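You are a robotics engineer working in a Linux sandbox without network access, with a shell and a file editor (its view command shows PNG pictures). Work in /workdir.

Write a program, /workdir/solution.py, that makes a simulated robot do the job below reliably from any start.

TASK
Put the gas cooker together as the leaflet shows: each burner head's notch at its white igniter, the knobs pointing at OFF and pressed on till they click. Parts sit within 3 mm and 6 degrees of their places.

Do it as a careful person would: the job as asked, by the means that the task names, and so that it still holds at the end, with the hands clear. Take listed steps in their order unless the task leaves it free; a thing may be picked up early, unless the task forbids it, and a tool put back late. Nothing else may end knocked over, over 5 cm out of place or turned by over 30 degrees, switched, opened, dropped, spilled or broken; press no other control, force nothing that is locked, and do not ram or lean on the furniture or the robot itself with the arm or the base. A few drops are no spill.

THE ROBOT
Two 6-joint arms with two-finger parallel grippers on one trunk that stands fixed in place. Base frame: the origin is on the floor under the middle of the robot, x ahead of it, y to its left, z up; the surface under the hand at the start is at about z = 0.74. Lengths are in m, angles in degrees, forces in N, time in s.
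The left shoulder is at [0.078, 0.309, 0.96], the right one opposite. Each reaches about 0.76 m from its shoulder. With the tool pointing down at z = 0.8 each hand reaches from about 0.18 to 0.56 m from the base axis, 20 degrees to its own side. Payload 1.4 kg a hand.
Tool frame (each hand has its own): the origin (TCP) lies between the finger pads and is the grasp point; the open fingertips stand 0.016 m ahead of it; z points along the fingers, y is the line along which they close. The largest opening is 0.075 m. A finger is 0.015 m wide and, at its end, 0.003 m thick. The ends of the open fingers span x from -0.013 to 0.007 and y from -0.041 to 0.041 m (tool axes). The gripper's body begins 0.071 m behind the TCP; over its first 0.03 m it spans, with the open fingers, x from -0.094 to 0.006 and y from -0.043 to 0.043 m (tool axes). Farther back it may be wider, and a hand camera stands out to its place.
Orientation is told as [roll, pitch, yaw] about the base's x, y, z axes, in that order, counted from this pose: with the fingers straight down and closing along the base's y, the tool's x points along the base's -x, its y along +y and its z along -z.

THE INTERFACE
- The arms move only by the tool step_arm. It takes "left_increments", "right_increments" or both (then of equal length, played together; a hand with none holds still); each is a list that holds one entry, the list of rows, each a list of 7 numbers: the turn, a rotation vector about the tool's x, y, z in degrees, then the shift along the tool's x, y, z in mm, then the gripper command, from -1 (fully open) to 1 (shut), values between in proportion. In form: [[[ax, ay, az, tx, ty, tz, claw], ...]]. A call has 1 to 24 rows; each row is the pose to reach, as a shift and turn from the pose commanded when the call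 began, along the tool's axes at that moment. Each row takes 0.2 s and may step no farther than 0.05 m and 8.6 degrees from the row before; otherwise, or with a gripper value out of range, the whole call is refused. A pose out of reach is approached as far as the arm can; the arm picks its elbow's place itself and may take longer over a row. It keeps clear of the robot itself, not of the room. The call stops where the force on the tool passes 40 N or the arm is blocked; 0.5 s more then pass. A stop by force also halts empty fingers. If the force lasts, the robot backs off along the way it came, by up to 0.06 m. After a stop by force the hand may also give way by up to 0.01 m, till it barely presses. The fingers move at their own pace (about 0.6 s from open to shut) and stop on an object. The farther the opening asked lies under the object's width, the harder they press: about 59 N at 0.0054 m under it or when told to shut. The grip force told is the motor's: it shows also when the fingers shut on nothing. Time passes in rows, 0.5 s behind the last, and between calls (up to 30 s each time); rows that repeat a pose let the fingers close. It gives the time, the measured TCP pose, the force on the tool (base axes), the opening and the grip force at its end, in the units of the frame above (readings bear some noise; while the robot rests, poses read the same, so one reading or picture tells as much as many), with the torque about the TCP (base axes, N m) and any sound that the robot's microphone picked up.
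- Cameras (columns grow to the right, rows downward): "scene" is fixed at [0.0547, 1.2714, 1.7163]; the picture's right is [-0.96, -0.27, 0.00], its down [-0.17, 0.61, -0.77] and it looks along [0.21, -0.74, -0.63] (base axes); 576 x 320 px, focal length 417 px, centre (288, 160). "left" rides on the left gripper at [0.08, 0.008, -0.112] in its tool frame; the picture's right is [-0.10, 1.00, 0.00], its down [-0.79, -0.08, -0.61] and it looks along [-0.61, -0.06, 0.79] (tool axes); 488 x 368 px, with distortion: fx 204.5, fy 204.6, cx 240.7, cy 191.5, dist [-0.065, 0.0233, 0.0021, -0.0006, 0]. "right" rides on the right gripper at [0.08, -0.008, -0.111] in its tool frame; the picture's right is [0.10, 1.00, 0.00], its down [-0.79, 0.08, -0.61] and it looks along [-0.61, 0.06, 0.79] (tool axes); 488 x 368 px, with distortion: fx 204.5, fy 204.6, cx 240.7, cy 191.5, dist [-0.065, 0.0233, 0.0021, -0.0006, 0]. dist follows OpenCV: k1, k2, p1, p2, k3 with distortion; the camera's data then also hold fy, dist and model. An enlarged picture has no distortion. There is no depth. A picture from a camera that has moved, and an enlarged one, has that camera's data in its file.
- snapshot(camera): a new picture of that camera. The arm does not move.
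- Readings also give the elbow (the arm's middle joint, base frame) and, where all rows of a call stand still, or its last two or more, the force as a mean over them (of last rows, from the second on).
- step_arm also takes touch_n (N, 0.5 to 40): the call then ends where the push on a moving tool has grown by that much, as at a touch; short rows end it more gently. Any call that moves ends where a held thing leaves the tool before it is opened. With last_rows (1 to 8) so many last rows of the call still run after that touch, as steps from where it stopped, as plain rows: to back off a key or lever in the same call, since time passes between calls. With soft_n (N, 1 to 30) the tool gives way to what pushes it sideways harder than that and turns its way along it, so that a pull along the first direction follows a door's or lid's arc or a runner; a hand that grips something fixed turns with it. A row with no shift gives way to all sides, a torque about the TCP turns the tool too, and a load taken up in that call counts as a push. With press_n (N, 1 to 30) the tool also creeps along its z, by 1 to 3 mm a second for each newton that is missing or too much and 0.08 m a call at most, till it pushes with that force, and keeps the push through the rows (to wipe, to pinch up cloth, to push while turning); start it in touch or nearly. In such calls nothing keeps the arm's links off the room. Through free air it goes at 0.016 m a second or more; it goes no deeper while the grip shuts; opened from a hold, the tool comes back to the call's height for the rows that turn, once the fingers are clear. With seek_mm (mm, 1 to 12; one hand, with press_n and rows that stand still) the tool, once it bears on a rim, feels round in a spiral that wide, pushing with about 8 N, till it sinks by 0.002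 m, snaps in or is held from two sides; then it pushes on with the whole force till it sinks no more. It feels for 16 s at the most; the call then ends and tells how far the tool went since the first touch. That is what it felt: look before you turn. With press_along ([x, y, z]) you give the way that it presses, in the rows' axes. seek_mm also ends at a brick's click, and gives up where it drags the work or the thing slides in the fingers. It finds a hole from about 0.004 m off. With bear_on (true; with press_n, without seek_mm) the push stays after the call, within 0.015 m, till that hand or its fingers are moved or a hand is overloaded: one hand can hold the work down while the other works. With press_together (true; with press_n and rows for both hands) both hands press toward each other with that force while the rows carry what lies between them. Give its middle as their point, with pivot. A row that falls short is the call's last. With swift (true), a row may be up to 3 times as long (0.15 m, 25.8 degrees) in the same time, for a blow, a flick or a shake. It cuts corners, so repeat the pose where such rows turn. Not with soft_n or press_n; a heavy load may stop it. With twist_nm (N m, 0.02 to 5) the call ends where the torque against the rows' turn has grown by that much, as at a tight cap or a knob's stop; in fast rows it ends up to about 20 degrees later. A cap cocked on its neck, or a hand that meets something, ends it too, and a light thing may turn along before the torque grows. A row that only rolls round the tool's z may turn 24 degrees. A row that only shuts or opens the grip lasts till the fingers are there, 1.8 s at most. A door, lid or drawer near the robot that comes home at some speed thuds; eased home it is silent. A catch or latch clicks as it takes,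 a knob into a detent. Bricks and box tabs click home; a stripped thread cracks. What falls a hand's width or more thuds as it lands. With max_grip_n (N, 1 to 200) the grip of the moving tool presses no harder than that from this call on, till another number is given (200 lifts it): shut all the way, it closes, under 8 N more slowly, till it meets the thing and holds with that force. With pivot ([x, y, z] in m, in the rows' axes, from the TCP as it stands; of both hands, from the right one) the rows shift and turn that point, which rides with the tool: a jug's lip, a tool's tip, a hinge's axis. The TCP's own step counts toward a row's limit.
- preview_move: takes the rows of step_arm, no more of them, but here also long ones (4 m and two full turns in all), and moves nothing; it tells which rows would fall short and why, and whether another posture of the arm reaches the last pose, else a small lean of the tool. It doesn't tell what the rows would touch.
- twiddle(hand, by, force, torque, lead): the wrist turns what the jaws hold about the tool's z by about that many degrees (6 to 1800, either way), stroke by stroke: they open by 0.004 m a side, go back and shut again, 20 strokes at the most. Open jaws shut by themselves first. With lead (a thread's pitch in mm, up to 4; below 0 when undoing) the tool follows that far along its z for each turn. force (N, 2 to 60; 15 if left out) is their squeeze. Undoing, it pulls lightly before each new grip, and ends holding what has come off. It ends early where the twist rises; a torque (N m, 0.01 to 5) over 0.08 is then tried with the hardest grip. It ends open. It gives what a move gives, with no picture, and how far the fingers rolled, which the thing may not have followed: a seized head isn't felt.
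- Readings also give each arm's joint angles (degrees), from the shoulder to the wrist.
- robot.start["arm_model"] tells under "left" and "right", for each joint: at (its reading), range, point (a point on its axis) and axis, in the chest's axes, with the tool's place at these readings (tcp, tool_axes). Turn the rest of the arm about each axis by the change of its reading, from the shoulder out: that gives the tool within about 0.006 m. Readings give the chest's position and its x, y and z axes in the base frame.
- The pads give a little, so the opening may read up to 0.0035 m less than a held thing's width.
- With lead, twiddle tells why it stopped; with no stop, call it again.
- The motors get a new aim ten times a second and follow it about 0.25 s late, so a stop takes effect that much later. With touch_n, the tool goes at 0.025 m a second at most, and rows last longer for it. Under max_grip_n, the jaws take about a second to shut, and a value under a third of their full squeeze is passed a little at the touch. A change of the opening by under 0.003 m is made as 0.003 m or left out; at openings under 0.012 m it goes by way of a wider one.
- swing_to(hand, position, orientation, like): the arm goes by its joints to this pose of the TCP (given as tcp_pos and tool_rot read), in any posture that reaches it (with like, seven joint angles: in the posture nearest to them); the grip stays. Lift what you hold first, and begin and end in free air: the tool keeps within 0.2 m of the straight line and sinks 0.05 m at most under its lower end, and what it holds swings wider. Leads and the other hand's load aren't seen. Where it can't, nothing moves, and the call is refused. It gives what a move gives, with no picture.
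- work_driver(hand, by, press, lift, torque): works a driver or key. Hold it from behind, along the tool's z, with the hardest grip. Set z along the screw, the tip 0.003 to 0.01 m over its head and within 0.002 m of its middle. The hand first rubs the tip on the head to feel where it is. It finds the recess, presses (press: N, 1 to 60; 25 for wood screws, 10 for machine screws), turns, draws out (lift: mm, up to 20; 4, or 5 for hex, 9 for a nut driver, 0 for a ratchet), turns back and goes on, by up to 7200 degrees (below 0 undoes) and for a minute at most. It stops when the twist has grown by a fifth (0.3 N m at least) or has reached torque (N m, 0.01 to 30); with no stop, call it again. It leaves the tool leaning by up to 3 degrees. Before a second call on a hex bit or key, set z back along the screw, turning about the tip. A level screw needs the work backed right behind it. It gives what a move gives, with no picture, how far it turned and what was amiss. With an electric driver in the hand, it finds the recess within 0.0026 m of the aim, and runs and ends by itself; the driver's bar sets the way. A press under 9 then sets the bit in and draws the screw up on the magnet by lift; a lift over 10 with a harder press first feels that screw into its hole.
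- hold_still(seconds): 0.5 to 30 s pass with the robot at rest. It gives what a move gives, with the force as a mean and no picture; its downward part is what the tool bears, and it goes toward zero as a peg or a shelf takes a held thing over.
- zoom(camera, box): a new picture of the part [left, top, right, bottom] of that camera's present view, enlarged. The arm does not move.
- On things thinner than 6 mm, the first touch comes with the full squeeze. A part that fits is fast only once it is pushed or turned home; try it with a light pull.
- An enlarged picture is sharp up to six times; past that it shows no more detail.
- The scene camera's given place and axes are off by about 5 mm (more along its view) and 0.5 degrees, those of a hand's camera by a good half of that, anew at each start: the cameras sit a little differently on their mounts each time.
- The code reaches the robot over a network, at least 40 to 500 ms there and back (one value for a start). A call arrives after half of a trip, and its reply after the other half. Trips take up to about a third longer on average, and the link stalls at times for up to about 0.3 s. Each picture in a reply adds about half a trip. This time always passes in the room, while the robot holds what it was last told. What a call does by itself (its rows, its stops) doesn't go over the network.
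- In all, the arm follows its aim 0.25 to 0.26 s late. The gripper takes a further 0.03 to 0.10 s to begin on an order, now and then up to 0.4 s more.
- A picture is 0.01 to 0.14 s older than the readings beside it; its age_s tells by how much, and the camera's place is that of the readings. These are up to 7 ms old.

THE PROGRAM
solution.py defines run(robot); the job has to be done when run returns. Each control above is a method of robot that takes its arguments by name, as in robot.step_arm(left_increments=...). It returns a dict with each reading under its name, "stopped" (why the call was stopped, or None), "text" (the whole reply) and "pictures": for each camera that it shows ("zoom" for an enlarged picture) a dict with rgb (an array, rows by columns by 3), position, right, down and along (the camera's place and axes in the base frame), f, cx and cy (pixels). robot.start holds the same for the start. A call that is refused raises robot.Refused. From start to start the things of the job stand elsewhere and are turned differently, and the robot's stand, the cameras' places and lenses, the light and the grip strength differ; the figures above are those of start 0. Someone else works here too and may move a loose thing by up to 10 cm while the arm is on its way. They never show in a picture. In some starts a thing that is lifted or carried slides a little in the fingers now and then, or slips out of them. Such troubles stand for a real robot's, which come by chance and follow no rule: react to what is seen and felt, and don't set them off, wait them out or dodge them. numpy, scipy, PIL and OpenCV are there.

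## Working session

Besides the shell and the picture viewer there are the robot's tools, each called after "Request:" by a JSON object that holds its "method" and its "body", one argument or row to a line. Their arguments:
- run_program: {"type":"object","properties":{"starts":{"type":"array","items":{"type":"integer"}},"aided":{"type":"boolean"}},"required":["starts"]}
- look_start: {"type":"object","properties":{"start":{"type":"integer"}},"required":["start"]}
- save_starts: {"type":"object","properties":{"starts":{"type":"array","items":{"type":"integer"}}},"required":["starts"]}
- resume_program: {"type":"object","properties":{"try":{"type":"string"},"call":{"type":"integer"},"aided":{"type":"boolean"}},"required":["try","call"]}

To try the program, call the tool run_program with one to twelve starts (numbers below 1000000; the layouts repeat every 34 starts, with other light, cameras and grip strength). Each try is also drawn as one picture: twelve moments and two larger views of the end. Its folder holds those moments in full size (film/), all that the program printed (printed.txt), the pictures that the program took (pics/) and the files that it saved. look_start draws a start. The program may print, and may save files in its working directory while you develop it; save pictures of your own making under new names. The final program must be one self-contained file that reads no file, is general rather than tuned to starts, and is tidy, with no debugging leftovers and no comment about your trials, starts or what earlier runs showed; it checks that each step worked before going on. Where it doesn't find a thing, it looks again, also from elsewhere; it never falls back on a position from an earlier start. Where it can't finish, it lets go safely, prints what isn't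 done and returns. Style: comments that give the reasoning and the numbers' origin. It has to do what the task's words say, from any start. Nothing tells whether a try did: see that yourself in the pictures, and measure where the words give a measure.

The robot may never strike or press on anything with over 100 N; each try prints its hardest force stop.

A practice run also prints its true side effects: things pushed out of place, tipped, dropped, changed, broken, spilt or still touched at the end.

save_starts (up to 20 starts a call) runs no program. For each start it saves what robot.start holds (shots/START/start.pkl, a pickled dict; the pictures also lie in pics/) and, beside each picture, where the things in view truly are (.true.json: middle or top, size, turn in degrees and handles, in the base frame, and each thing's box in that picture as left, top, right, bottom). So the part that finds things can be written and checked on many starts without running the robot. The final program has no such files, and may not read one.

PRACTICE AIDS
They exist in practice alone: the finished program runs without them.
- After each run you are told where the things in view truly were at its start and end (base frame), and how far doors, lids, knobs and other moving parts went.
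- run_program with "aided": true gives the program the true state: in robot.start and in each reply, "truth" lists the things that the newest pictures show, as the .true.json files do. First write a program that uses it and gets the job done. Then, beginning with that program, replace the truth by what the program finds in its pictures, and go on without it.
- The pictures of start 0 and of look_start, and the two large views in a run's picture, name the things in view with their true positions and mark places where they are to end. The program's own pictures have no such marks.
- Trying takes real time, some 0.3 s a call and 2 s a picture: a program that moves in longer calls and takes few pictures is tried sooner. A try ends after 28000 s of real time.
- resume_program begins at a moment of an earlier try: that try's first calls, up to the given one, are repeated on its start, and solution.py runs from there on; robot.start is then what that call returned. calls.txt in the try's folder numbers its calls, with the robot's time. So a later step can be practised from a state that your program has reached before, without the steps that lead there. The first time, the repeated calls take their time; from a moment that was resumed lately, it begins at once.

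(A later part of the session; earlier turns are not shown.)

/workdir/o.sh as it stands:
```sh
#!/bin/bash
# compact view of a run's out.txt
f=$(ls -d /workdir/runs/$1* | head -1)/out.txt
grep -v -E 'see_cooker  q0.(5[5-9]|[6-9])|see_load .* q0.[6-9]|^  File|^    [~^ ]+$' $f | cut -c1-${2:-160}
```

```bash
cd /workdir && cat src/f_world.py src/h_eyes.py
```

```text
# ---------------------------------------------------------------- what is where

COOKER = cooker_shape()
CORNERS = [(x * HALF_X * MM, y * HALF_Y * MM, 0) for x in (-1, 1) for y in (-1, 1)]


def fixed_shapes():
    """The table, and the robot's platform, mast and shoulders with the margin that the arms keep from them."""
    table, body = Shape(), Shape()
    table.box((-500, -1500, 0), (1500, 1500, TABLE / MM))
    body.box((-200, -444, 798), (163, 444, 868))
    body.box((-200, -80, 868), (60, 80, 1600))
    for y in (-300, 300):
        body.box((0, y - 50, 868), (130, y + 50, 1010))
    return table, body


TABLE_TOP, BODY = fixed_shapes()
LEAFLET = Shape()                                       # room left for the leaflet that leans behind the cooker
LEAFLET.solid([(x, y, z) for y in (-290, 290) for x, z in ((160, -62), (450, -62), (290, 220), (450, 220))])


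class World:
    """The things, and a Kalman filter for both arms' errors and the cooker's x, y and yaw."""

    def __init__(self, robot):
        self.state = np.zeros(21)
        arm_doubt = [*np.array([1, 2, 2.5, 3, 1, 1.5]) * DEG, 3 * MM, 3 * MM, 3 * MM]
        self.covariance = np.diag(np.array(2 * arm_doubt + [0, 0, 0]) ** 2)
        self.arms = Arm(robot, "left", self.state[:9]), Arm(robot, "right", self.state[9:18])
        self.cooker_known = False
        self.parts = []
        self.losses = []                                # the points where parts were lost, the latest last
        self.phantoms = []                              # those where a tumbled part failed a second look
        self.shaken = False                             # whether something may have hit the parts that are on
        self.ground = None                              # lines round the part of the table that is known to be there
        self.sides, self.walls = [0.0, 0.0], None
        for arm in self.arms:
            self.widen([arm.foot, *carried(arm.tool, hand_points(OPEN))])

    def widen(self, points):
        """A wall may stand beside the table: the hands go at most 9 cm beyond what is known to be there."""
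        y = np.array(points)[:, 1]
        self.sides = [min(self.sides[0], y.min() - 0.09), max(self.sides[1], y.max() + 0.09)]
        self.walls = Shape()
        for side, far in zip(self.sides, (-3000, 3000)):
            self.walls.box((-3000, side / MM, 0), (3000, far, 3000))

    @property
    def cooker(self):
        return flat(self.state[18], self.state[19], HOB, self.state[20])

    def put_cooker(self, T):
        """Start the cooker's place anew."""
        self.state[18:] = *T[:2, 3], yaw_of(T)
        self.covariance[18:], self.covariance[:, 18:] = 0, 0
        self.covariance[18:, 18:] = np.diag([0.1, 0.1, 0.3]) ** 2
        self.cooker_known = True
        self.widen(carried(T, CORNERS))

    def other(self, arm):
        return self.arms[arm is self.arms[0]]

    def parking(self, arm):
        """The tool's pose high up at the arm's own side, out of the other arm's way."""
        y = np.clip(math.copysign(0.4, arm.foot[1]), self.sides[0] + 0.1, self.sides[1] - 0.1)
        azimuth = math.asin((y - arm.foot[1]) / 0.25)
        return pose(hand_down(azimuth), (arm.foot[0] + 0.25 * math.cos(azimuth), y, HIGH_UP))

    def nearest_arm(self, point):
        return min(self.arms, key=lambda arm: np.linalg.norm(point - arm.foot))

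    def over_cooker(self, points, margin=0.0):
        return (np.abs(carried(inverse(self.cooker), points)[..., :2]) - margin < (HALF_X * MM, HALF_Y * MM)).all(-1)

    def loose(self):
        return [p for p in self.parts if p.seat is None and p.held is None]

    def seated(self):
        return [p for p in self.parts if p.seat is not None]

    def where(self, part):
        return part.place if part.seat is None else self.cooker @ part.seat

    def lose(self, part, doubted=False):
        """Forget a part that is not where it was, or perhaps never was there; it has to be looked for anew."""
        self.parts.remove(part)
        self.losses.append(carried(part.place, part.kind.height / 2 * UP))
        self.shaken |= self.over_cooker(self.losses[-1], part.kind.radius)
        if doubted and part.place[2, 3] != TABLE:
            self.phantoms.append(self.losses[-1])

    def misleads(self, point, eye):
        """Whether what looks like a fallen part there was no part before, or is rather a drawing on the leaflet."""
        if not self.losses:
            return False
        beyond = point + np.linspace(0, 0.3, 7)[:, None] * (point - eye)
        beyond = beyond[np.cumsum(COOKER.gaps(carried(inverse(self.cooker), beyond)) < 0) == 0]
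        drawn = (LEAFLET.gaps(beyond - self.cooker[:3, 3]) < 0.01).any()
        return count_near(self.phantoms, point) > 1 or (drawn and count_near(self.true_losses(), point, 0.15) == 0)

    def true_losses(self):
        return [point for point in self.losses if not count_near(self.phantoms, point, MM)]

    def over(self, part):
        """The parts that were put on the same burner after this one."""
        return [p for p in self.seated() if KINDS.index(p.kind) > KINDS.index(part.kind)
                and np.linalg.norm((p.home - part.home)[:2, 3]) < 0.01]

    def unseat(self, part, found):
        """A part is not home but at `found` on the cooker, or gone.  It and all that is over it count as loose."""
        part.seat = part.seat if found is None else found
        for p in [part, *self.over(part)]:
            p.place, p.seat = self.where(p), None
        if found is None:
            self.lose(part)

    def note_ground(self):
        """Wherever things stand, and between them, there is table."""
        points = np.vstack([carried(self.cooker, CORNERS)] + [carried(p.place, p.kind.points) for p in self.parts])
        self.ground = ConvexHull(points[:, :2]).equations
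        self.widen(points)

    def assembly(self, but=None):
        """The cooker with the parts that are on it."""
        return [(COOKER, np.eye(4))] + [(p.kind.shape, p.seat) for p in self.seated() if p is not but]

    def things(self, but=()):
        found = [(p.kind.shape, self.where(p)) for p in self.parts if p.held is None and p not in but]
        return found + [(COOKER, self.cooker)] * self.cooker_known

    def obstacles(self, but=()):
        found = self.things(but) + [(BODY, np.eye(4)), (self.walls, np.eye(4))]
        if self.cooker_known:
            found.append((LEAFLET, pose(position=self.cooker[:3, 3])))
        return [(shape, inverse(T)) for shape, T in found]

    def blockers(self, arm, things=()):
        """What may hide edges from this hand's camera."""
        back, tool = inverse(arm.eye), inverse(arm.mount)
        found = [(hand_shape(arm.width), tool, 1.5 * MM)] + [(shape, back @ T, 2 * MM) for shape, T in things]
        found.append((BODY, back, 5 * MM))
        if arm.load:
            found.append((arm.load.kind.shape, tool @ arm.load.held, 1.5 * MM))
        return found

    def learn(self, arm, seen, level=None):
        """Correct the arm's errors by a sighting of the cooker, or of a part that lies at `level`."""
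        covariance = 4 * seen.covariance                # neighbouring edge points err alike
        if level is not None:
            covariance += np.diag([0.05, 0.05, 0, 0, 0, 0.5]) ** 2

        def miss():
            return between(arm.eye, (self.cooker if level is None else level) @ inverse(seen.place))

        residual, rate = miss(), np.zeros((6, len(self.state)))
        for i in range(len(self.state)):
            self.state[i] += 1e-5
            rate[:, i] = (residual - miss()) * 1e5
            self.state[i] -= 1e-5
        R, p = seen.place[:3, :3], seen.place[:3, 3]
        spread = np.block([[R, np.cross(p, R.T).T], [0 * R, R]])
        # The joints' sag, which the filter leaves out, amounts to about 1 mm and 0.35 degrees.
        noise = spread @ covariance @ spread.T + np.diag([MM] * 3 + [0.35 * DEG] * 3) ** 2
        total = rate @ self.covariance @ rate.T + noise
        if residual @ np.linalg.solve(total, residual) > 50:
            return False
        gain = self.covariance @ rate.T @ np.linalg.inv(total)
        self.state += gain @ residual
        self.covariance -= gain @ rate @ self.covariance
        return True

    def doubt(self, arm):
        """How far the camera's direction may still be off."""
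        first = 9 * self.arms.index(arm)
        pitch = self.covariance[first + 1:first + 4, first + 1:first + 4].sum()
        return math.sqrt(pitch + self.covariance[first + 4, first + 4] + (0.5 * DEG) ** 2)


def count_near(points, point, reach=0.025):
    return sum(np.linalg.norm((other - point)[:2]) < reach for other in points)


def in_sight(part, eye):
    """The share of a loose part that the robot's platform leaves visible to a camera at this pose."""
    return 1 - BODY.hides(carried(part.place, part.kind.points), eye[:3, 3], 5 * MM).mean()


def clearance(points, obstacles):
    """The least distance of each set of points (the last two axes) from the obstacles."""
    every = points.reshape(-1, 3)
    gaps = np.full(len(every), 1.0)
    for shape, back in obstacles:
        gaps = np.minimum(gaps, shape.gaps(carried(back, every)))
    return gaps.reshape(points.shape[:-1]).min(-1)


# ---------------------------------------------------------------- looking

GOOD = 0.45             # share of an outline that has to lie on edges; a wrong match gets about 0.3


def levelled(T):
    return flat(*T[:3, 3], yaw_of(T))


def attitude_scores(view, kind, T, shifts, slack, fallen):
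    """How well a part's outline agrees with the picture at each shift from T, for each way that it may lie."""
    outlines = [view.outline([(kind.shape, lying)], T, (), slack + 60 * kind.radius)
                for lying in (kind.attitudes if fallen else [np.eye(4)])]
    return np.array([view.scores(rows[rows[:, 7] < 1], T, shifts, slack, fallen) for rows in outlines])


class Eyes:
    """Finds things.  Poses come back in the room as the looking arm reckons it, so that its own
    errors drop out of the short move that follows."""

    def __init__(self, robot, world):
        self.robot, self.world = robot, world

    def face(self, arm, target, height=HIGH_UP, swivel=0.0):
        """Bring the target into the part of the picture that the fingers leave free."""
        out, options = target - arm.foot, []
        for aside in np.arange(-40, 41, 10) * DEG:
            heading = math.atan2(out[1], out[0]) + aside
            across = turn_z(heading)[:, 1]
            for lean in np.arange(-16, 60, 4) * DEG:
                R = hand_down(heading + swivel, lean)
                sight, eye = R @ turn_y(-16 * DEG) @ UP, R @ arm.mount[:3, 3]
                distance = (target[2] - height - eye[2]) / sight[2]
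                T = pose(R, target - (out @ across) * across - distance * sight - eye)
                q, askew = arm.joints(T, 2 * DEG), abs(out @ across) / distance
                if q is not None and askew < 0.7:
                    hidden = BODY.hides(target[None], (T @ arm.mount)[:3, 3], 5 * MM)[0]
                    options.append((strain(q) + (lean + 0.2) ** 2 + 2 * askew ** 2 + hidden, T))
        obstacles = self.world.obstacles()
        for _, T in sorted(options, key=lambda option: option[0]):
            if clearance(carried(T, hand_points(OPEN)), obstacles) > 0.02:
                arm.opening = OPEN
                return travel(self.world, arm, T)
        raise Trouble("no place to look from")

    def set_mount(self, arm):
        """The fingers' outlines tell where the camera really sits; it is given to 3 mm and 0.3 degrees."""
        fingers, told = [(finger_edges(arm.width), np.eye(4))], inverse(arm.mount)
        views = [arm.picture()]
        for side in (-1, 1):
            views.append(arm.picture(carried(arm.tool, [(0, side * arm.width / 2, z) for z in (-0.02, 0.016)]), 0.012))
        doubt = [3 * MM] * 3 + [0.3 * DEG] * 3
        rough = fit(views[:1], fingers, told, told, doubt, (), (12, 10, 8, 6, 4, 3, 2, 2))
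        seen = fit(views, fingers, rough.place, told, doubt)
        if seen.quality > 0.6:
            arm.mount = inverse(seen.place)
        return seen.quality > 0.6

    # ------------------------------------------------------------ the cooker

    def scan_for_cooker(self, view, eye, middle, tilt, blockers=()):
        members = self.world.assembly()
        seen = search([view], members, inverse(eye) @ flat(*middle[:2], HOB), [0.05, 0.05, 0.01, tilt, tilt, 0.1],
                      blockers, 0.25, np.arange(0, 360, 5) * DEG, 10)
        other_way = search([view], members, seen.place @ flat(0, 0, 0, math.pi),
                           [0.02, 0.02, 0.01, tilt, tilt, 0.05], blockers, 0.03)
        return max(seen, other_way, key=lambda s: s.quality)

    def find_cooker(self):
        """The scene camera hints where to look; a hand's camera has to confirm it."""
        world = self.world
        scene = View(self.robot.snapshot(camera="scene")["pictures"]["scene"])
        hint = scene.told @ self.scan_for_cooker(scene, scene.told, (0.5, 0.05), 1 * DEG).place
        for target in [hint[:3, 3]] + [np.array([x, y, HOB]) for x in (0.5, 0.4, 0.62) for y in (0.2, 0, -0.2, 0.4)]:
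            arm = world.nearest_arm(target)
            try:
                self.face(arm, target)
            except Trouble:
                continue
            seen = self.scan_for_cooker(arm.picture(), arm.eye, target, 4 * DEG, world.blockers(arm))
            if seen.quality > GOOD:
                world.put_cooker(arm.eye @ seen.place)
                world.learn(arm, seen)
                return
        raise Stuck("the cooker is not to be seen")

    def see_cooker(self, arm, close_ups=(), but=None):
        """The cooker's pose, told by its own edges and those of the parts that are on it."""
        world = self.world
        views = [arm.picture(), *close_ups]
        prior, angle = inverse(arm.eye) @ world.cooker, world.doubt(arm)
        shift = 2 * MM + angle * np.linalg.norm(prior[:3, 3])
        doubt = [shift] * 3 + [angle] * 3
        loose = [(p.kind.shape, world.where(p)) for p in world.parts if p.held is None and (p.seat is None or p is but)]
        blockers, members = world.blockers(arm, loose), world.assembly(but)
        seen = search(views[:1], members, prior, doubt, blockers, 2.5 * shift, (0, -1.5 * angle, 1.5 * angle), 3)
        if seen.quality < GOOD:
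            moved = search(views[:1], members, prior, doubt, blockers, 0.11, np.arange(-30, 31, 3) * DEG, 6)
            if moved.quality > GOOD:
                seen = moved
                if np.linalg.norm(between(prior, seen.place)[:3]) > 4 * shift:
                    world.put_cooker(arm.eye @ seen.place)
            elif seen.quality < 0.35:                   # a grazing view shows less, but it is where it was
                raise Trouble("the cooker is not seen clearly")
        if close_ups:
            seen = fit(views, members, seen.place, seen.place, doubt, blockers)
        world.learn(arm, seen)
        return arm.eye @ seen.place

    # ------------------------------------------------------------ the parts

    def missing(self):
        return [kind for kind in KINDS if sum(p.kind is kind for p in self.world.parts) < WANTED.count(kind)]

    def look_for_new(self, arm, points, margin=0.0):
        """A picture round the points; once all parts were found, without the edges of the known things."""
        world, angle = self.world, self.world.doubt(arm)
        view = arm.picture(points, margin)
        if world.ground is not None:
            groups = [(world.assembly(), world.cooker)] + [(p.kind.members, p.place) for p in world.loose()]
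            sightings = [search([view], members, inverse(arm.eye) @ T, [5 * MM] * 3 + [angle] * 3,
                                world.blockers(arm), 0.01) for members, T in groups]
            for (members, _), seen in zip(groups, sightings):
                if seen.quality > 0.3:
                    view.strike(members, seen.place)
        return view

    def candidates(self, arm, target, least):
        """Places round the target where the outline of a missing part seems to lie, the likeliest first.

        At first the parts stand on the table; one that has fallen may lie anyhow, also on the cooker."""
        world, fallen = self.world, self.world.ground is not None
        view = self.look_for_new(arm, target + grid(0.12, 0.06))
        back, slack, found = inverse(arm.eye), 3 + fallen, []
        for kind in self.missing():
            for level in (TABLE, HOB + 0.003, HOB + 0.025) if fallen else (TABLE,):
                middle = np.r_[target[:2], level]
                T = back @ pose(position=middle)
                shifts = grid(0.22, slack * np.linalg.norm(T[:3, 3]) / view.focal[0])
                shifts = shifts[view.inside(view.project(carried(T, shifts)))
                                & (world.over_cooker(middle + shifts) == (level > TABLE))]
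                for p in () if fallen else world.parts:
                    distance = np.linalg.norm((middle + shifts - p.place[:3, 3])[:, :2], axis=1)
                    shifts = shifts[distance > 0.8 * (p.kind.radius + kind.radius)]
                if not len(shifts):
                    continue
                scores = attitude_scores(view, kind, T, shifts, slack, fallen).max(0)
                while scores.max() > least:
                    best = shifts[scores.argmax()]
                    found.append((scores.max(), kind, middle + best))
                    scores[np.linalg.norm(shifts - best, axis=1) < kind.radius] = 0
        return sorted(found, key=lambda c: -c[0])

    def identify(self, arm, guess, where):
        """Look closely at a candidate and add the part that it proves to be."""
        world, angle, back = self.world, self.world.doubt(arm), inverse(arm.eye)
        view = self.look_for_new(arm, where + guess.points, 0.025)
        blockers, fallen = world.blockers(arm, world.things()), world.ground is not None
        trials = [(kind, pose(position=where), [0.01, 0.01, 3 * MM, angle, angle, 0.1], 3)
                  for kind in KINDS if 0.6 < kind.radius / guess.radius < 1.7]
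        if fallen:
            shifts, T = grid(0.024, 2 * MM), back @ pose(position=where)
            slack = round(2 * MM * view.focal[0] / np.linalg.norm(T[:3, 3]))
            scores = attitude_scores(view, guess, T, shifts, max(slack, 3), True)
            trials += [(guess, shifted(guess.attitudes[k], where + shifts[scores[k].argmax()]),
                        [8 * MM] * 3 + [10 * DEG] * 3, 1) for k in np.argsort(-scores.max(1))[:10]]
        sightings = [(kind, locate(view, kind, back @ T, doubt, blockers, 0.006 * tries, 0, tries))
                     for kind, T, doubt, tries in trials]
        # A plain outline also fits a richer one, so the length of what matches decides.
        kind, seen = max(sightings, key=lambda s: s[1].length * (s[1].quality - 0.5) * (s[1].weakest > 0.25))
        # A tumbled part shows its edges less well, but a match that is mostly hidden proves little.
        # Seen edge-on it is little more than a straight line, which many things have.
        shown = seen.length / max(1, view.outline(kind.members, seen.place)[:, 6].sum())
        edge_on = abs(seen.place[:3, 2] @ seen.place[:3, 3]) < 0.17 * np.linalg.norm(seen.place[:3, 3])
        proven = seen.quality * shown ** 0.5 > (0.72 if edge_on else 0.55) if fallen else seen.quality > 0.63
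        part = Part(kind, arm.eye @ seen.place)
        odd = seen.weakest < 0.25 or (seen.key_missed and tilt_of(part.place) > 10 * DEG)
        if proven and not odd and kind in self.missing():
            self.settle(arm, part, seen)
            world.parts.append(part)
            world.widen(carried(part.place, kind.points))

    def survey(self, near):
        """Look over the table and the cooker, beginning `near` a point, till no part is missing."""
        world = self.world
        targets = [np.array([x, y, TABLE]) for x in (0.28, 0.48, 0.68) for y in (-0.25, 0.03, 0.31, 0.59)]
        if world.ground is None:
            targets.sort(key=lambda t: np.linalg.norm(t - near) + world.over_cooker(t))
        else:
            targets = sorted([near, *targets], key=lambda t: np.linalg.norm((t - near)[:2]))
            targets = [np.array([*t[:2], HOB if world.over_cooker(t) else TABLE]) for t in targets]
        for swivel, shift, least in ((0, 0, 0.13), (0.4, (0.07, 0.1, 0), 0.08), (-0.4, (-0.07, -0.1, 0), 0.08)):
            for target in targets:
                arm, tried = world.nearest_arm(target + shift), []
                try:
                    self.face(arm, target + shift, swivel=swivel)
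                except Trouble:
                    continue
                known = len(world.parts)
                for _, kind, where in self.candidates(arm, target + shift, least):
                    taken = [(p.place[:3, 3], 0.8 * (p.kind.radius + kind.radius)) for p in world.parts[known:]]
                    taken += [(at, 0.02) for other, at in tried if 0.6 < kind.radius / other.radius < 1.7]
                    new = all(np.linalg.norm(where - at) > room for at, room in taken)
                    later = swivel == 0 and world.misleads(where, arm.eye[:3, 3])
                    if new and not later and len(tried) < 10 and kind in self.missing():
                        tried.append((kind, where))
                        self.identify(arm, kind, where)
                if not self.missing():
                    return
        raise Stuck("these parts are not to be seen: " + ", ".join(kind.name for kind in self.missing()))

    def settle(self, arm, part, seen):
        """Note a loose part's place.  One that lies flat on the table also corrects the arm's errors."""
        T = arm.eye @ seen.place
        part.place, part.turn_known = T, not seen.key_missed and (part.turn_known or seen.keyed > GOOD)
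        if tilt_of(T) < 5 * DEG and abs(T[2, 3] - TABLE) < 0.012:
            self.world.learn(arm, seen, flat(*T[:2, 3], TABLE, yaw_of(T)))
            T = levelled(arm.eye @ seen.place)
            part.place = flat(*T[:2, 3], TABLE, yaw_of(T))
        return T

    def see_part(self, arm, part, reach):
        """The pose of a loose part that lies within `reach` of where it is expected; else None."""
        world, kind, angle = self.world, part.kind, self.world.doubt(arm)
        view = arm.picture(carried(part.place, kind.points), reach)
        standing = part.place[2, 3] == TABLE
        doubt = [reach, reach, 2.5 * MM, angle, angle, 0.1] if standing else [6 * MM] * 3 + [4 * DEG] * 3
        seen = locate(view, kind, inverse(arm.eye) @ part.place, doubt,
                      world.blockers(arm, world.things(but=[part])), reach, 0.15)
        if seen.quality < (0.6 if seen.key_missed else 0.5) or (not standing and seen.weakest < 0.15):
            return None
        return self.settle(arm, part, seen)

    def see_load(self, arm):
        """Measure how the part sits in the fingers; gives the picture."""
        world, part = self.world, arm.load
        view = arm.picture(carried(arm.tool @ part.held, part.kind.points), 0.012)
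        posts = [thing for thing in world.things() if thing[0] is SUPPORT.shape]
        seen = locate(view, part.kind, inverse(arm.mount) @ part.held, [3 * MM] * 3 + [5 * DEG] * 3,
                      world.blockers(arm, posts)[:-1], 0.008)
        # In the hand's shadow its edges may be faint; a weak match counts where it tells nothing new.
        change = between(part.held, arm.mount @ seen.place)
        if seen.quality < (0.3 if (np.abs(change) < [MM] * 3 + [2 * DEG] * 3).all() else GOOD):
            raise Trouble(f"the {part.kind.name} is not seen in the fingers")
        part.held = arm.mount @ seen.place
        return view

    def see_seated(self, arm, part):
        """Where a part that should be on its seat is, in the cooker's frame; None if it is not near there."""
        world, kind = self.world, part.kind
        view = arm.picture(carried(world.where(part), kind.points), 0.012)
        cooker = inverse(arm.eye) @ self.see_cooker(arm, [view], but=part)
        others = [(shape, cooker @ T, -0.3 * MM) for shape, T in world.assembly(but=part)]
        seen = locate(view, kind, cooker @ part.seat, [3 * MM, 3 * MM, 4 * MM] + [7 * DEG] * 3,
                      world.blockers(arm) + others, 0.008)
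        if seen.quality < GOOD or (kind.folds and seen.keyed < 0.3):
            return None
        # Distance is told by size alone, to some 3 mm; within that the part is taken to be at its seat's height.
        found = inverse(cooker) @ seen.place
        sight = cooker[:3, :3].T @ seen.place[:3, 3] / np.linalg.norm(seen.place[:3, 3])
        return shifted(found, sight * np.clip((kind.seated - found[2, 3]) / sight[2], -3 * MM, 3 * MM))
```

```bash
cd /workdir && ./o.sh 033_start110 200 | head -80; ls runs | grep -E "start(8|42|76|110)$"
```

```text
cwd /workdir/runs/033_start110 start 110
SURVEY 11 
looked t=97
tray left cost 0.3 lean 42 span 4 swing 0 from [0.341, 0.639, 0.74] tilt 0  t=97
     095_see_part tray q0.89 k0.00 [-1.6 -2.4 1.7|0.3 -0.3 0.0]
     096_see_part tray q0.91 k0.00 [-1.6 0.2 0.9|0.2 -0.3 0.0]
   at [0.1 1.0 -0.7|-0.3 0.3 -0.3]
   held [0.8 -0.4 -2.2|-1.7 -0.3 -0.4] width 4.4
     099_see_cooker  q0.51 k0.00 [5.5 0.9 0.8|-0.0 0.1 -0.7]
   miss [1.7 -2.9 41.0|-0.3 0.9 1.2]
    lag [-0.17  0.83  0.21 -2.23 -0.35  0.25] q [-36.9  -8.6 167.1 -20.4 -15.2  71.7] ["left joints allow a turn about the tool's z of: [40.0, -210.0]"]
   miss [-3.7 -1.6 10.5|-0.4 0.9 -0.6]
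   miss [-0.0 -0.4 9.1|-0.4 0.1 0.0]
   miss [0.1 -0.1 2.3|0.1 -0.1 -0.0]
     112_see_seated tray q0.81 k0.00 [0.4 0.3 -0.8|-0.0 -0.3 0.0]
   SEATED tray [-0.3 -0.2 0.0|-0.0 -0.3 0.0]
tray right cost 0.4 lean 42 span 4 swing 0 from [0.234, -0.248, 0.74] tilt 0  t=127
     113_see_part tray q0.91 k0.00 [0.5 2.8 2.0|-0.9 0.4 0.0]
   may_go True
     114_see_part tray q0.92 k0.00 [0.1 0.5 1.0|-0.6 0.4 0.0]
   at [-0.4 -0.7 -0.5|0.0 -0.3 0.0]
   held [-0.9 1.8 -1.3|0.5 0.3 -0.2] width 4.4
     117_see_cooker  q0.50 k0.00 [1.1 -2.0 -0.5|0.1 -0.6 0.3]
   miss [4.0 0.5 47.0|2.4 -0.8 -0.3]
   miss [-0.7 -0.9 8.1|-0.4 -0.8 -0.5]
   miss [0.4 -0.1 2.0|-0.2 0.0 -0.2]
     127_see_seated tray q0.92 k0.00 [0.3 -1.1 -0.6|-1.0 0.5 0.0]
   SEATED tray [0.2 -0.3 0.0|-1.0 0.5 0.0]
small head left cost 0.6 lean 0 span 45 swing 0 from [0.339, 0.441, 0.74] tilt 0  t=164
     128_see_part small head q0.83 k0.76 [-1.3 -0.1 -1.8|-0.1 0.2 -0.1]
     129_see_part small head q0.79 k0.63 [1.1 -0.6 -1.9|-0.2 0.3 -0.1]
   at [0.1 -0.6 -0.9|0.2 -0.1 0.2]
   held [-1.2 1.0 0.6|-0.1 0.1 0.7] width 44.4
   miss [2.9 -0.2 39.0|-0.5 0.7 0.0]
   miss [2.1 1.4 19.1|0.4 0.2 -0.1]
   miss [0.6 1.9 15.6|0.4 -0.0 -0.4]
   miss [-0.3 -1.0 14.8|-0.3 0.1 0.0]
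   miss [-0.5 -1.2 9.7|-0.5 0.2 -0.0]
   press 4
   miss [-0.2 0.3 0.4|0.3 -0.3 0.1]
     151_see_seated small head q0.87 k0.68 [-0.0 0.4 0.1|-0.3 0.2 0.2]
   SEATED small head [-0.0 0.3 0.0|-0.3 0.2 0.2]
large head NO PLAN
Trying anew, as neither hand can get at the large head.
  tile right [ 0.19 -0.03  0.74] large_head:0.34@0.19,-0.03,0.74 large_head:0.22@0.19,0.02,0.74 large_head:0.22@0.20,-0.09,0.74 large_head:0.14@0.23,0.03,0.74 5 cpu 4 TRUE []
    id large head [ 0.19 -0.03  0.74] 177 large_head:0.85/0.04/t0 174 large_head:0.85/0.05/t0 181 large_head:0.85/0.05/t0 -> large head [0.192, -0.031, 0.753] tilt 0
large head right cost 8.3 lean 25 span 57 swing 0 from [0.192, -0.031, 0.74] tilt 0 ASIDE t=213
     184_see_part large head q0.85 k0.03 [4.4 1.2 1.4|-0.2 -0.1 -0.3]
   may_go False
Trying anew, as the robot's body is in the way.
large head NO PLAN
Trying anew, as neither hand can get at the large head.
  tile right [ 0.19 -0.03  0.74] large_head:0.33@0.19,-0.03,0.74 large_head:0.21@0.19,-0.09,0.74 large_head:0.21@0.19,0.02,0.74 large_head:0.14@0.22,0.03,0.74 5 cpu 4 TRUE []
    id large head [ 0.19 -0.03  0.74] 207 large_head:0.85/0.04/t0 201 large_head:0.85/0.04/t0 211 large_head:0.83/0.00/t0 -> large head [0.192, -0.031, 0.753] tilt 0
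large head left cost 9.1 lean 25 span 57 swing 0 from [0.192, -0.031, 0.74] tilt 0 ASIDE t=227
     217_see_part large head q0.82 k0.04 [-2.7 -1.3 5.1|-0.4 0.2 -1.6]
   may_go False
Trying anew, as the robot's body is in the way.
large head NO PLAN
Trying anew, as neither hand can get at the large head.
  tile right [ 0.19 -0.03  0.74] large_head:0.34@0.19,-0.03,0.74 large_head:0.23@0.20,0.02,0.74 large_head:0.21@0.20,-0.09,0.74 large_head:0.16@0.23,-0.03,0.74 5 cpu 4 TRUE []
    id large head [ 0.19 -0.03  0.74] 244 large_head:0.87/0.13/t0 240 large_head:0.86/0.03/t0 234 large_head:0.86/0.03/t0 -> large head [0.193, -0.03, 0.753] tilt 0
large head left cost 2.2 lean 25 span 57 swing 0 from [0.193, -0.03, 0.74] tilt 0 ASIDE t=249
     250_see_part large head q0.85 k0.00 [-1.5 -6.4 4.1|-0.2 -0.0 -0.0]
   may_go False
Trying anew, as the robot's body is in the way.
large head right cost 5.6 lean 25 span 57 swing 0 from [0.19, -0.036, 0.74] tilt 0 ASIDE t=266
     251_see_part large head q0.86 k0.05 [-3.4 3.3 1.1|0.0 0.0 -1.0]
   may_go False
Trying anew, as the robot's body is in the way.
large head left cost 12.1 lean 25 span 57 swing 0 from [0.187, -0.032, 0.74] tilt 0 ASIDE t=274
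     252_see_part large head q0.84 k0.03 [3.4 -3.6 3.8|-0.2 -0.1 1.1]
   may_go False
Trying anew, as the robot's body is in the way.
large head right cost 8.6 lean 25 span 57 swing 0 from [0.19, -0.037, 0.74] tilt 0 ASIDE t=281
     253_see_part large head q0.85 k0.04 [-2.5 3.9 1.4|0.0 -0.0 1.6]
   may_go False
Trying anew, as the robot's body is in the way.
large head left cost 15.4 lean 25 span 57 swing 0 from [0.188, -0.032, 0.74] tilt 0 ASIDE t=289
     254_see_part large head q0.84 k0.00 [1.8 -3.6 3.1|-0.2 -0.0 -0.0]
020_start8
021_start8
029_start8
031_start42
032_start76
033_start110
```

```bash
cd /workdir && cat harness.py; cat tmp/thaw.py tmp/t5.py tmp/t10.py; cat c.sh o.sh
```

```text
"""Dev-only: logs every fit with an overlay picture."""
import sys,pickle,time,inspect,os
sys.path[:0]=['/workdir','/workdir/tmp']
import main
from main import *
np.set_printoptions(precision=2,suppress=True,linewidth=200)
NAMES={'burner tray':TRAY,'large burner head':LARGE_HEAD,'small burner head':SMALL_HEAD,'brass flame ring':RING,'large burner cap':LARGE_CAP,'small burner cap':SMALL_CAP,'pan support':SUPPORT,'control knob':KNOB}
LOG=[];N=[0];LAST=[None]
def v6(x): return '[%.1f %.1f %.1f|%.1f %.1f %.1f]'%(*(x[:3]/MM),*(x[3:]/DEG))
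_init=View.__init__
def init(self,p): _init(self,p);self.pic={k:v for k,v in p.items()}
View.__init__=init
def overlay(view,members,T,blockers,name):
    im=cv2.resize(np.ascontiguousarray(view.pic['rgb'][...,::-1]),None,fx=1,fy=1)
    rows=view.outline(members,T,blockers,6)
    if len(rows):
        _,px,nm,_=view.across(rows,T);o,s=view.edges(px,nm,2)
        for p,oo,ss in zip(px,o,s): im[int(p[1]+.5),int(p[0]+.5)]=(0,255,0) if ss>.25 and abs(oo)<1 else (0,0,255)
    cv2.putText(im,name,(3,12),0,.45,(0,255,255),1)
    os.makedirs('ov',exist_ok=True);cv2.imwrite('ov/%s.png'%name.split()[0],im)
depth=[0]
def wrap(fn,name):
    def f(*a,**k):
        depth[0]+=1
        try: s=fn(*a,**k)
        finally: depth[0]-=1
        if depth[0]==0:
            b=inspect.signature(fn).bind(*a,**k);b.apply_defaults();A=b.arguments
            views=A.get('views') or [A['view']];members=A.get('members') or A['kind'].members
            who=sys._getframe(1).f_code.co_name;N[0]+=1
            tag='%03d_%s %s q%.2f k%.2f'%(N[0],who,A['kind'].name if 'kind' in A else '',s.quality,s.keyed)
            if not (who=='see_cooker' and name=='search' and s.quality>.55) and who not in QUIET: print('    ',tag,v6(between(A['prior'],s.place)))
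            overlay(views[-1],members,s.place,A['blockers'],tag)
            LOG.append(dict(n=N[0],who=who,kind=A['kind'].name if 'kind' in A else None,pics=[v.pic for v in views],place=s.place,prior=A['prior'],members=members,blockers=A['blockers'],quality=s.quality,keyed=s.keyed,cov=s.covariance,doubt=A['doubt'],
               arms=[dict(q=a.q.copy(),play=a.play,mount=a.mount,eye=a.eye,width=a.width) for a in LAST[0].arms] if LAST[0] else None,cooker=LAST[0].cooker))
        return s
    return f
QUIET=set()
for n in('fit','search','locate'): setattr(main,n,wrap(getattr(main,n),n))
_w=World.__init__
def winit(self,robot): _w(self,robot);LAST[0]=self
World.__init__=winit
_note=Arm.note
def note(self,reply):
    _note(self,reply)
    t=reply.get('text','')
    extra=[l for l in t.split('\n') if l and not l.startswith(('time:','left_','right_','chest'))]
    if hasattr(self,'lens') and (reply.get('stopped') or 'out of reach' in t or 'leant' in t or any(w in t.lower() for w in('click','thud','crack','sound','heard'))): print('    !!',reply.get('time'),reply.get('stopped'),[e[:200] for e in extra])
Arm.note=note
_send=Arm.send
def send(self,aims,**k):
    r=_send(self,aims,**k);lag=(aims[-1]-self.q)/DEG
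    if np.abs(lag).max()>2.2 and not k: print('    lag',lag,'q',self.q/DEG,[l[:300] for l in self.reply['text'].split('\n') if l and not l.startswith(('time:','left_','right_','chest'))])
    return r
Arm.send=send
MOVES=[]
_follow=Arm.follow
def follow(self,path,speed=.15,free=True,push=0.0):
    q0=self.q.copy() ;lag=self.lag.copy();_follow(self,path,speed,free,push)
    MOVES.append(dict(arm=self.name,q0=q0,path=np.array(path),aim=self.aim,q=self.q.copy(),play=self.play,lag=lag,free=free,load=self.load.kind.name if self.load else None,speed=speed,n=N[0]))
Arm.follow=follow
def truth_parts(world,robot):
    T=robot.start['truth']
    world.parts=[Part(NAMES[t['name']],flat(*t['centre'][:2],TABLE,t['yaw']*DEG+NAMES[t['name']].yaw)) for t in T if t['name'] in NAMES]
    world.note_ground()
def compare(world,robot):
    T=[t for t in robot.start.get('truth',[]) if t['name'] in NAMES]
    o=[]
    for p in world.parts:
        c=[t for t in T if NAMES[t['name']] is p.kind]
        if c:
            t=min(c,key=lambda t:np.linalg.norm(p.place[:2,3]-t['centre'][:2]));d=(p.place[:2,3]-t['centre'][:2])/MM
            o.append('%s %.0f,%.0f'%(p.kind.name,*d)+(' %.0f'%(((yaw_of(p.place)-p.kind.yaw)/DEG-t['yaw']+180/p.kind.folds)%(360/p.kind.folds)-180/p.kind.folds) if p.kind.folds else ''))
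    print('SURVEY',len(world.parts),'; '.join(o))
CASES=[];TRUTH=[None];PIC=[None]
def freeze(world):
    return dict(state=world.state.copy(),cov=world.covariance.copy(),sides=list(world.sides),ground=world.ground,parts=[(q.kind.name,q.place,q.seat,q.held,q.home) for q in world.parts],
        arms=[dict(q=a.q.copy(),play=a.play,mount=a.mount,width=a.width,opening=a.opening) for a in world.arms])
def true_of(kinds):
    return ['%s %s t%.0f'%(NAMES[t['name']].name,t['centre'],t.get('tilt',-1)) for t in TRUTH[0] or [] if NAMES.get(t['name']) in kinds]
_pic=Arm.picture
def pic(self,*a,**k):
    v=_pic(self,*a,**k);PIC[0]=v.pic;return v
Arm.picture=pic
_cand=Eyes.candidates
def cand(self,arm,target,least):
    fr=freeze(self.world);t0=time.process_time();r=_cand(self,arm,target,least)
    if self.world.ground is not None:
        CASES.append(dict(what='cand',world=fr,arm=arm.name,args=(target,least),pic=PIC[0],truth=TRUTH[0],n=N[0]))
        print('  tile',arm.name,target,' '.join('%s:%.2f@%.2f,%.2f,%.2f'%(c[1].name.replace(' ','_'),c[0],*c[2]) for c in r[:4]),len(r),'cpu %.0f'%(time.process_time()-t0),'TRUE',true_of(self.missing()))
    return r
Eyes.candidates=cand
_id=Eyes.identify
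def ident(self,arm,guess,where):
    n=len(LOG);m=len(self.world.parts);fr=freeze(self.world);_id(self,arm,guess,where);new=self.world.parts[-1] if len(self.world.parts)>m else None
    if self.world.ground is not None:
        CASES.append(dict(what='id',world=fr,arm=arm.name,args=(guess.name,where),pic=PIC[0],truth=TRUTH[0],n=n+1))
        ls=sorted([l for l in LOG[n:] if l['kind']],key=lambda l:-l['quality'])[:3]
        print('    id',guess.name,where,' '.join('%d %s:%.2f/%.2f/t%.0f'%(l['n'],l['kind'].replace(' ','_'),l['quality'],l['keyed'],tilt_of(arm.eye@l['place'])/DEG) for l in ls),'->',
              '%s %s tilt %.0f'%(new.kind.name,carried(new.place,new.kind.height/2*UP).round(3).tolist(),tilt_of(new.place)/DEG) if new else None)
Eyes.identify=ident
QUIET.update({'set_mount','scan_for_cooker','identify','<dictcomp>','<listcomp>','look_for_new'})
U=np.array([MM]*3+[DEG]*3);SEAT=[None];PLANS=[]
def around(cls,name,before=None,after=None):
    fn=getattr(cls,name)
    def f(*a,**k):
        if before: before(*a,**k)
        r=fn(*a,**k)
        if after: after(r,*a,**k)
        return r
    setattr(cls,name,f)
def now(): return max(a.reply['time'] for a in LAST[0].arms)
def plan_after(p,w,part,seat):
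    PLANS.append(dict(world=freeze(w),part=w.parts.index(part),seat=seat));pickle.dump(PLANS,open('plans.pkl','wb'))
    if p.arm is None: return print(part.kind.name,'NO PLAN')
    print(part.kind.name,p.arm.name,'cost %.1f lean %.0f span %.0f swing %.0f'%(p.cost,math.acos(-p.grasp.tool(part.place)[2,2])/DEG,p.grasp.span/MM,yaw_of(p.grasp.swing)/DEG),'from',part.place[:3,3].round(3).tolist(),'tilt %.0f'%(tilt_of(part.place)/DEG),'via %s'%p.spot[:2,3] if p.spot is not None else 'ASIDE' if p.seat is None else '','t=%.0f'%now())
around(main,'make_plan',after=plan_after)
def pick_after(r,job,part,arm,g):
    print('   held',v6(between(inverse(g.place),part.held)),'width %.1f'%(arm.width/MM)) if r else print('   NOT THERE')
around(Job,'pick',after=pick_after)
around(Arm,'hold',before=lambda a,p: p and print('   at',v6(between(p.grasp.place,inverse(p.held)))))
around(Arm,'may_go',after=lambda r,*a: print('   may_go',r))
around(Job,'put_on',before=lambda j,a,s: SEAT.__setitem__(0,s))
around(Arm,'hold',before=lambda a,p: p is None and print('   release',a.load.kind.name,a.load.place[:3,3].round(3).tolist(),'tilt %.0f'%(tilt_of(a.load.place)/DEG),'lean %.0f'%(math.acos(-a.tool[2,2])/DEG)) if p is None and (a.load.seat is None) else None)
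around(Job,'put_down',before=lambda j,a,s=None: SEAT.__setitem__(0,None))
around(Job,'inspect',before=lambda j: print('INSPECT t=%.0f'%now()))
DROP=dict(p=0.0);DROPPED=set();RNG=[None]
_travel=main.travel
def travel(world,arm,goal):
    # practice only: let the part go on the way, to get parts that lie anyhow
    part=arm.load
    if part and SEAT[0] is not None and sys._getframe(1).f_code.co_name=='put_on':
        key=(part.kind.name,round(SEAT[0][0,3],2));rng=RNG[0]
        if key not in DROPPED:
            DROPPED.add(key)
            if rng.random()<DROP['p']*(1 if part.kind.rim else .6):
                rest(world,world.other(arm));way=find_way(world,arm,goal)
                arm.follow(way[:max(2,int(len(way)*rng.choice([.15,.25,.5,.8,.95])))],.15)
                if part.kind.rim and rng.random()<DROP.get('tilt',.6):
                    with suppress(Trouble):
                        T=raised(arm.tool,.02);lean=math.asin(T[2,0]);a=(rng.uniform(35,75)*DEG)*(-1 if lean<-.3 else 1 if lean>.2 else rng.choice([-1,1]))
                        for k in (1,.7,.4):
                            G=T@pose(turn_y(k*a))
                            if arm.joints(G) is not None and clearance(carried(G,hand_points(OPEN)),world.obstacles()+[(TABLE_TOP,np.eye(4))])>.01:
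                                arm.follow([arm.joints(T),arm.joints(G)],.15);break
                print('   TEST DROP',(arm.tool@part.held)[:3,3].round(3).tolist(),'tilt %.0f'%(tilt_of(arm.tool@part.held)/DEG))
                arm.set_fingers(OPEN);arm.follow(arm.line(arm.tool,raised(arm.tool,.01)))
                raise Trouble('test: the held thing left the tool')
    _travel(world,arm,goal)
main.travel=travel
class Spy:
    def __init__(self,r): self._r=r
    def __getattr__(self,k):
        v=getattr(self._r,k)
        if k not in('zoom','snapshot'): return v
        def f(**a):
            r=v(**a);TRUTH[0]=r.get('truth');return r
        return f
def miss(r,e,arm,*a,**k):
    if arm.load and SEAT[0] is not None: print('   miss',v6(between(r@SEAT[0],arm.tool@arm.load.held)))
around(Eyes,'see_cooker',after=miss)
around(Eyes,'see_seated',after=lambda r,e,a,p: print('   SEATED',p.kind.name,None if r is None else v6(between(p.seat,r))))
around(Arm,'press',before=lambda a,f,g: print('   press',f))
around(Arm,'rub',before=lambda *a: print('   rub'))
around(Job,'look_round',after=lambda r,j: (compare(j.world,j.eyes.robot),print('looked t=%.0f'%now())))
def logged(body):
    def run(robot):
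        out=open('out.txt','w',buffering=1);old=sys.stdout;sys.stdout=out;t0=time.time()
        RNG[0]=np.random.default_rng(int(abs(sum(robot.start['left_joint angles']))*1000)+DROP.get('seed',0))
        try: body(Spy(robot))
        except BaseException:
            import traceback;traceback.print_exc(file=out);print('EXC',traceback.format_exc()[-300:],file=old)
        finally:
            print('real %.0fs'%(time.time()-t0));sys.stdout=old;print(*[l[:110] for l in open('out.txt').read().split('\n') if re.match(r'Trying anew, as (?!test)|Stopped|Not put|The cooker|real',l)][-6:],sep='\n');pickle.dump(LOG,open('log.pkl','wb'));pickle.dump(MOVES,open('moves.pkl','wb'));pickle.dump(CASES,open('cases.pkl','wb'))
    return run
import sys,pickle,glob
sys.path[:0]=['/workdir','/workdir/tmp']
import main
from main import *
np.set_printoptions(precision=2,suppress=True,linewidth=200)
K={k.name:k for k in KINDS}
class R:
    start=pickle.load(open(glob.glob('/workdir/shots/*/start.pkl')[0],'rb'))
    class Refused(Exception): pass
def thaw(f):
    w=World(R);w.state[:]=f['state'];w.covariance=f['cov'].copy();w.sides=list(f['sides']);w.widen([(0,0,0)]);w.ground=f['ground'];w.cooker_known=True
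    for name,place,seat,held,home in f['parts']:
        p=Part(K[name],place);p.seat,p.held,p.home=seat,held,home;w.parts.append(p)
    for a,g in zip(w.arms,f['arms']): a.q,a.play,a.mount,a.width,a.opening=g['q'],g['play'],g['mount'],g['width'],g['opening']
    return w
import sys;sys.path[:0]=['/workdir','/workdir/tmp']
from plan import *
np.set_printoptions(precision=3,suppress=True,linewidth=200)
def state(s,name,nth=0):
    r=Rb();r.start=pickle.load(open(f'shots/{s}/start.pkl','rb'));w=World(r);fill(w,things(s))
    for step in STEPS:
        for kind,at in sorted(step,key=lambda j:-carried(w.cooker,[j[1][0]*MM,0,0])[1]):
            p=max([p for p in w.parts if p.kind is kind and p.seat is None],key=lambda p:p.place[1,3])
            seat=flat(at[0]*MM,at[1]*MM,kind.seated,kind.yaw)
            if kind.name==name:
                if nth==0: return w,p,seat
                nth-=1
            p.seat=seat
def show(w,part,seat):
    p=make_plan(w,part,seat);T=p.grasp.tool(part.place@p.grasp.swing);H=hand_points(p.grasp.opening)
    print(part.kind.name,part.place[:3,3],'cost',p.cost,p.arm.name,'q',p.arm.joints(T)/DEG,'heading',yaw_of(T@pose(FLIP))/DEG,'z',T[:3,2],'x',T[:3,0],'cooker',w.state[18:])
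    pts=carried(T,H)
    for s,b in w.obstacles(but=[part]):
        g=s.gaps(carried(b,pts))
        if g.min()<.02: print('   ',[k.name for k in KINDS if k.shape is s] or ['COOKER' if s is COOKER else 'BODY' if s is BODY else 'LEAFLET' if s is LEAFLET else 'WALL'],inverse(b)[:3,3],'gap %.1f'%(g.min()/MM),H[g.argmin()]/MM)
if __name__=='__main__':
    for s,n,k in ((3,'large head',0),(12,'flame ring',0),(12,'knob',0),(23,'knob',0),(23,'knob',1),(10,'knob',1),(11,'knob',0),(11,'knob',1),(13,'pan support',0)):
        print(s,end=' ');show(*state(s,n,k))
from t5 import *
def solids(width):
    s=Shape();half=width/MM/2
    for side in(-1,1):
        for rows in (FINGER[:4],np.vstack([FINGER[[2,3,4,7]],FINGER_BACK])):
            s.solid([(x,side*(half+y),z) for x,z,t in rows for y in (0,t)])
    s.box((-94,-43,-101),(6,43,-71))
    return s
def edges(w,part):
    P=np.vstack([carried(T,s.sample(np.array([0,0,1.]),.005)[:,:3]) for s,T in w.things(but=[part])]+[carried(w.cooker,CORNERS)])
    return P[np.linalg.norm(P-part.place[:3,3],axis=1)<.16]
def brute(s,name,nth,variants,hs=5,ls=4):
    w,part,seat=state(s,name,nth);obs=w.obstacles(but=[part]);E=edges(w,part)
    print(s,name,part.place[:3,3],'cooker',w.state[18:],len(E))
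    for depth,opening in variants:
        res=[];H=hand_points(opening*MM);S=solids(opening*MM)
        for arm in w.arms:
            for lean in range(-32,53,ls):
                for h in range(0,360,hs):
                    T=part.place@flat(0,0,0,h*DEG)@shifted(pinch(lean),np.array([0,0,depth])*MM)
                    if arm.joints(T,2*DEG) is None or arm.joints(raised(T,.03),2*DEG) is None: continue
                    g=min(clearance(carried(raised(T,z),H),obs) for z in (0,.03))
                    if g<0: continue
                    r=S.gaps(carried(inverse(T),E)).min()
                    res.append((round(min(g,r)/MM,1),round(g/MM,1),arm.name[0],lean,round(yaw_of(T@pose(FLIP))/DEG),round(strain(arm.joints(T)),1)))
        res=[tuple(x.item() if hasattr(x,'item') else x for x in r) for r in sorted(res,reverse=True)]
        print('  ',depth,opening,res[:7],'| right',[r for r in res if r[2]=='r'][:3])
if __name__=='__main__':
    brute(10,'large cap',0,((6,70),(8,64)))
    brute(10,'large cap',0,((6,70),(8,64)),10,12)
#!/bin/bash
# one line a stage; $2: grep pattern
./o.sh $1 170 | sed -n '/^looked/,$p' | grep -v -E 'see_cooker  q0.[45-9]|see_part .* q0.[7-9]|see_seated .* q0.[7-9]|may_go True' | sed -E 's/ +/ /g; s/\["(left|right) joints[^]]*\]"?,?\]?//; s/Trying anew, as/TRY/; s/; the commanded.*//; s/a move ended early: //; s/ swing 0//; s/ tilt 0 / /' | paste -sd' ' | sed -E 's/ (((large|small|pan|flame) )?(knob|tray|head|ring|cap|support) (left|right|NO) )/\n\1/g; s/ (INSPECT|tile|Stopped)/\n\1/g; s/miss //g; s/  +/ /g' | grep -E "${2:-.}" | cut -c1-${3:-900}
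#!/bin/bash
# compact view of a run's out.txt
f=$(ls -d /workdir/runs/$1* | head -1)/out.txt
grep -v -E 'see_cooker  q0.(5[5-9]|[6-9])|see_load .* q0.[6-9]|^  File|^    [~^ ]+$' $f | cut -c1-${2:-160}
```

```bash
cd /workdir && ./c.sh 029_start8 'large head' 500; echo; ./c.sh 031_start42 'large head' 500; echo; ./c.sh 032_start76 'large head' 300 | head -12; ls runs/033_start110 | head -20; grep -n -i preview runs/033_start110/calls.txt | head
```

```text
Stopped, as a step fails again and again. release tray [0.232, -0.247, 0.74] tilt 1 lean 42 Not put on: tray, small head, large head, flame ring, small cap, large cap, pan support, pan support, knob, knob real 341s

large head left cost 2.2 lean 25 span 57 from [0.187, -0.033, 0.74] t=191 may_go False TRY the robot's body is in the way.
large head left cost 3.2 lean 25 span 57 from [0.186, -0.031, 0.74] via [0.34 0.41] t=200 may_go False TRY the robot's body is in the way.
large head right cost 3.4 lean 25 span 57 from [0.186, -0.032, 0.74] via [ 0.3 -0.21] t=206 at [0.8 -0.3 -0.5|-0.1 0.3 0.1] held [-0.1 0.6 -0.5|-0.4 0.6 0.2] width 56.3 lag [-0.44 3.11 0.28 -3.78 -0.02 0.08] q [ 52.8 54.3 108.9 61.2 45.1 -38.6] release large head [0.304, -0.205, 0.762] tilt 2 lean 58 lag [-0.54 3.21 0.38 -4.48 -0.12 0.18] q [ 52.9 54.2 108.8 61.9 45.2 -38.7] 
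large head right cost 0.1 lean 12 span 57 from [0.3, -0.21, 0.74] t=239 NOT THERE
large head right cost 0.1 lean 12 span 57 from [0.306, -0.234, 0.74] t=246 at [1.5 0.2 -0.0|-0.1 -0.0 0.0] held [1.7 -1.5 2.0|-0.7 -0.2 1.1] width 56.7 [-0.2 -4.2 43.8|-0.2 0.2 -1.0] [-0.8 -1.3 19.3|-0.2 -0.0 -0.3] [-0.7 -0.8 16.3|-0.2 -0.1 -0.1] [-0.1 0.3 9.5|-0.2 -0.1 0.1] press 4 [0.5 -0.4 0.2|-0.1 -0.3 0.1] SEATED large head [0.7 -0.4 0.0|-0.2 -0.3 -0.1]

large head left cost 3.0 lean 25 span 57 from [0.187, -0.031, 0.74] via [0.34 0.41] t=214 NOT THERE 
tile right [ 0.19 -0.03 0.74] large_head:0.29@0.19,-0.03,0.74 large_head:0.21@0.19,0.02,0.74 large_head:0.20@0.20,-0.09,0.74 large_head:0.13@0.23,0.03,0.74 4 cpu 5 TRU id large head [ 0.19 -0.03 0.74] 188 large_head:0.68/0.13/t1 196 large_head:0.68/0.13/t1 192 large_head:0.68/0.13/t1 -> None id larg
tile left [0.28 0.03 0.74] large_head:0.37@0.19,-0.03,0.74 1 cpu 6 TRUE [] id large head [ 0.19 -0.03 0.74] 299 large_head:0.85/0.60/t1 292 large_head:0.85/0.60/t1 286 large_head:0.85/0.59/t1 -> large head [0.191, -0.033, 0.753] tilt 0
large head left cost 1.6 lean 25 span 57 from [0.191, -0.033, 0.74] t=261 NOT THERE 
tile right [ 0.19 -0.03 0.74] large_head:0.31@0.19,-0.03,0.74 large_head:0.19@0.19,0.02,0.74 large_head:0.18@0.19,-0.09,0.74 3 cpu 5 TRUE [] id large head [0.19 0.02 0.74] 325 large_head:0.76/0.86/t98 329 large_head:0.19/0.31/t66 324 knob:0.19/0.38/t0 -> None id large head [ 0.19 -0.09 0.74] 349 lar
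tile left [0.48 0.03 0.8 ] large_head:0.28@0.69,0.06,0.74 large_head:0.26@0.62,0.12,0.74 large_head:0.25@0.62,0.07,0.74 large_head:0.25@0.64,0.02,0.74 18 cpu 10 TRUE [] id large head [0.56 0.13 0.81] 398 large_head:0.66/0.46/t86 397 large_head:0.38/0.79/t91 396 knob:0.36/0.60/t0 -> None id large hea
large head left cost 1.5 lean 42 span 57 from [0.567, 0.075, 0.854] tilt 93 ASIDE t=324 455_see_part large head q0.18 k0.87 [1.4 -20.4 12.0|1.5 0.7 -0.0] NOT THERE 
tile left [0.57 0.09 0.8 ] large_head:0.27@0.67,0.06,0.74 large_head:0.23@0.62,0.07,0.74 large_head:0.23@0.67,-0.00,0.74 large_head:0.22@0.67,0.21,0.74 27 cpu 10 TRUE [ id large head [0.62 0.07 0.74] 477 knob:0.38/0.41/t0 480 large_head:0.28/0.55/t46 479 large_head:0.27/0.08/t134 -> None id large he
large head left cost 4.6 lean 38 span 57 from [0.585, 0.081, 0.85] tilt 43 ASIDE t=399 570_see_part large head q0.59 k0.79 [-5.6 4.3 -8.0|2.0 10.5 177.7] NOT THERE
large head left cost 4.1 lean 38 span 57 from [0.58, 0.058, 0.845] tilt 35 ASIDE t=412 571_see_part large head q0.60 k0.79 [7.6 8.1 14.9|-0.6 0.7 0.9] at [2.1 0.4 2.3|-0.3 0.2 0.1] release large head [0.584, 0.054, 0.845] tilt 35 lean 38 TRY the fingers missed the large head.
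large head right cost 5.6 lean 46 span 57 from [0.584, 0.054, 0.845] tilt 35 ASIDE t=430 lag [ 0.12 -3.15 6.87 -5.62 0.51 0.27] q [34.5 66.1 18.1 54.9 11.3 12. ] TRY the arm fell short.
large head left cost 5.6 lean 54 span 57 from [0.584, 0.054, 0.845] tilt 35 ASIDE t=438 574_see_part large head q0.21 k0.33 [-8.2 1.4 18.3|0.5 -0.3 0.1] NOT THERE 
calls.txt
cases.pkl
film
film.png
log.pkl
moves.pkl
out.txt
ov
pics
plans.pkl
printed.txt
solution.py
103:103 138.7 s preview_move
168:168 224.2 s preview_move
176:176 242.3 s preview_move
185:185 266.4 s preview_move
190:190 274.0 s preview_move
195:195 281.3 s preview_move
200:200 288.9 s preview_move
205:205 296.4 s preview_move
210:210 304.0 s preview_move
215:215 311.2 s preview_move
```

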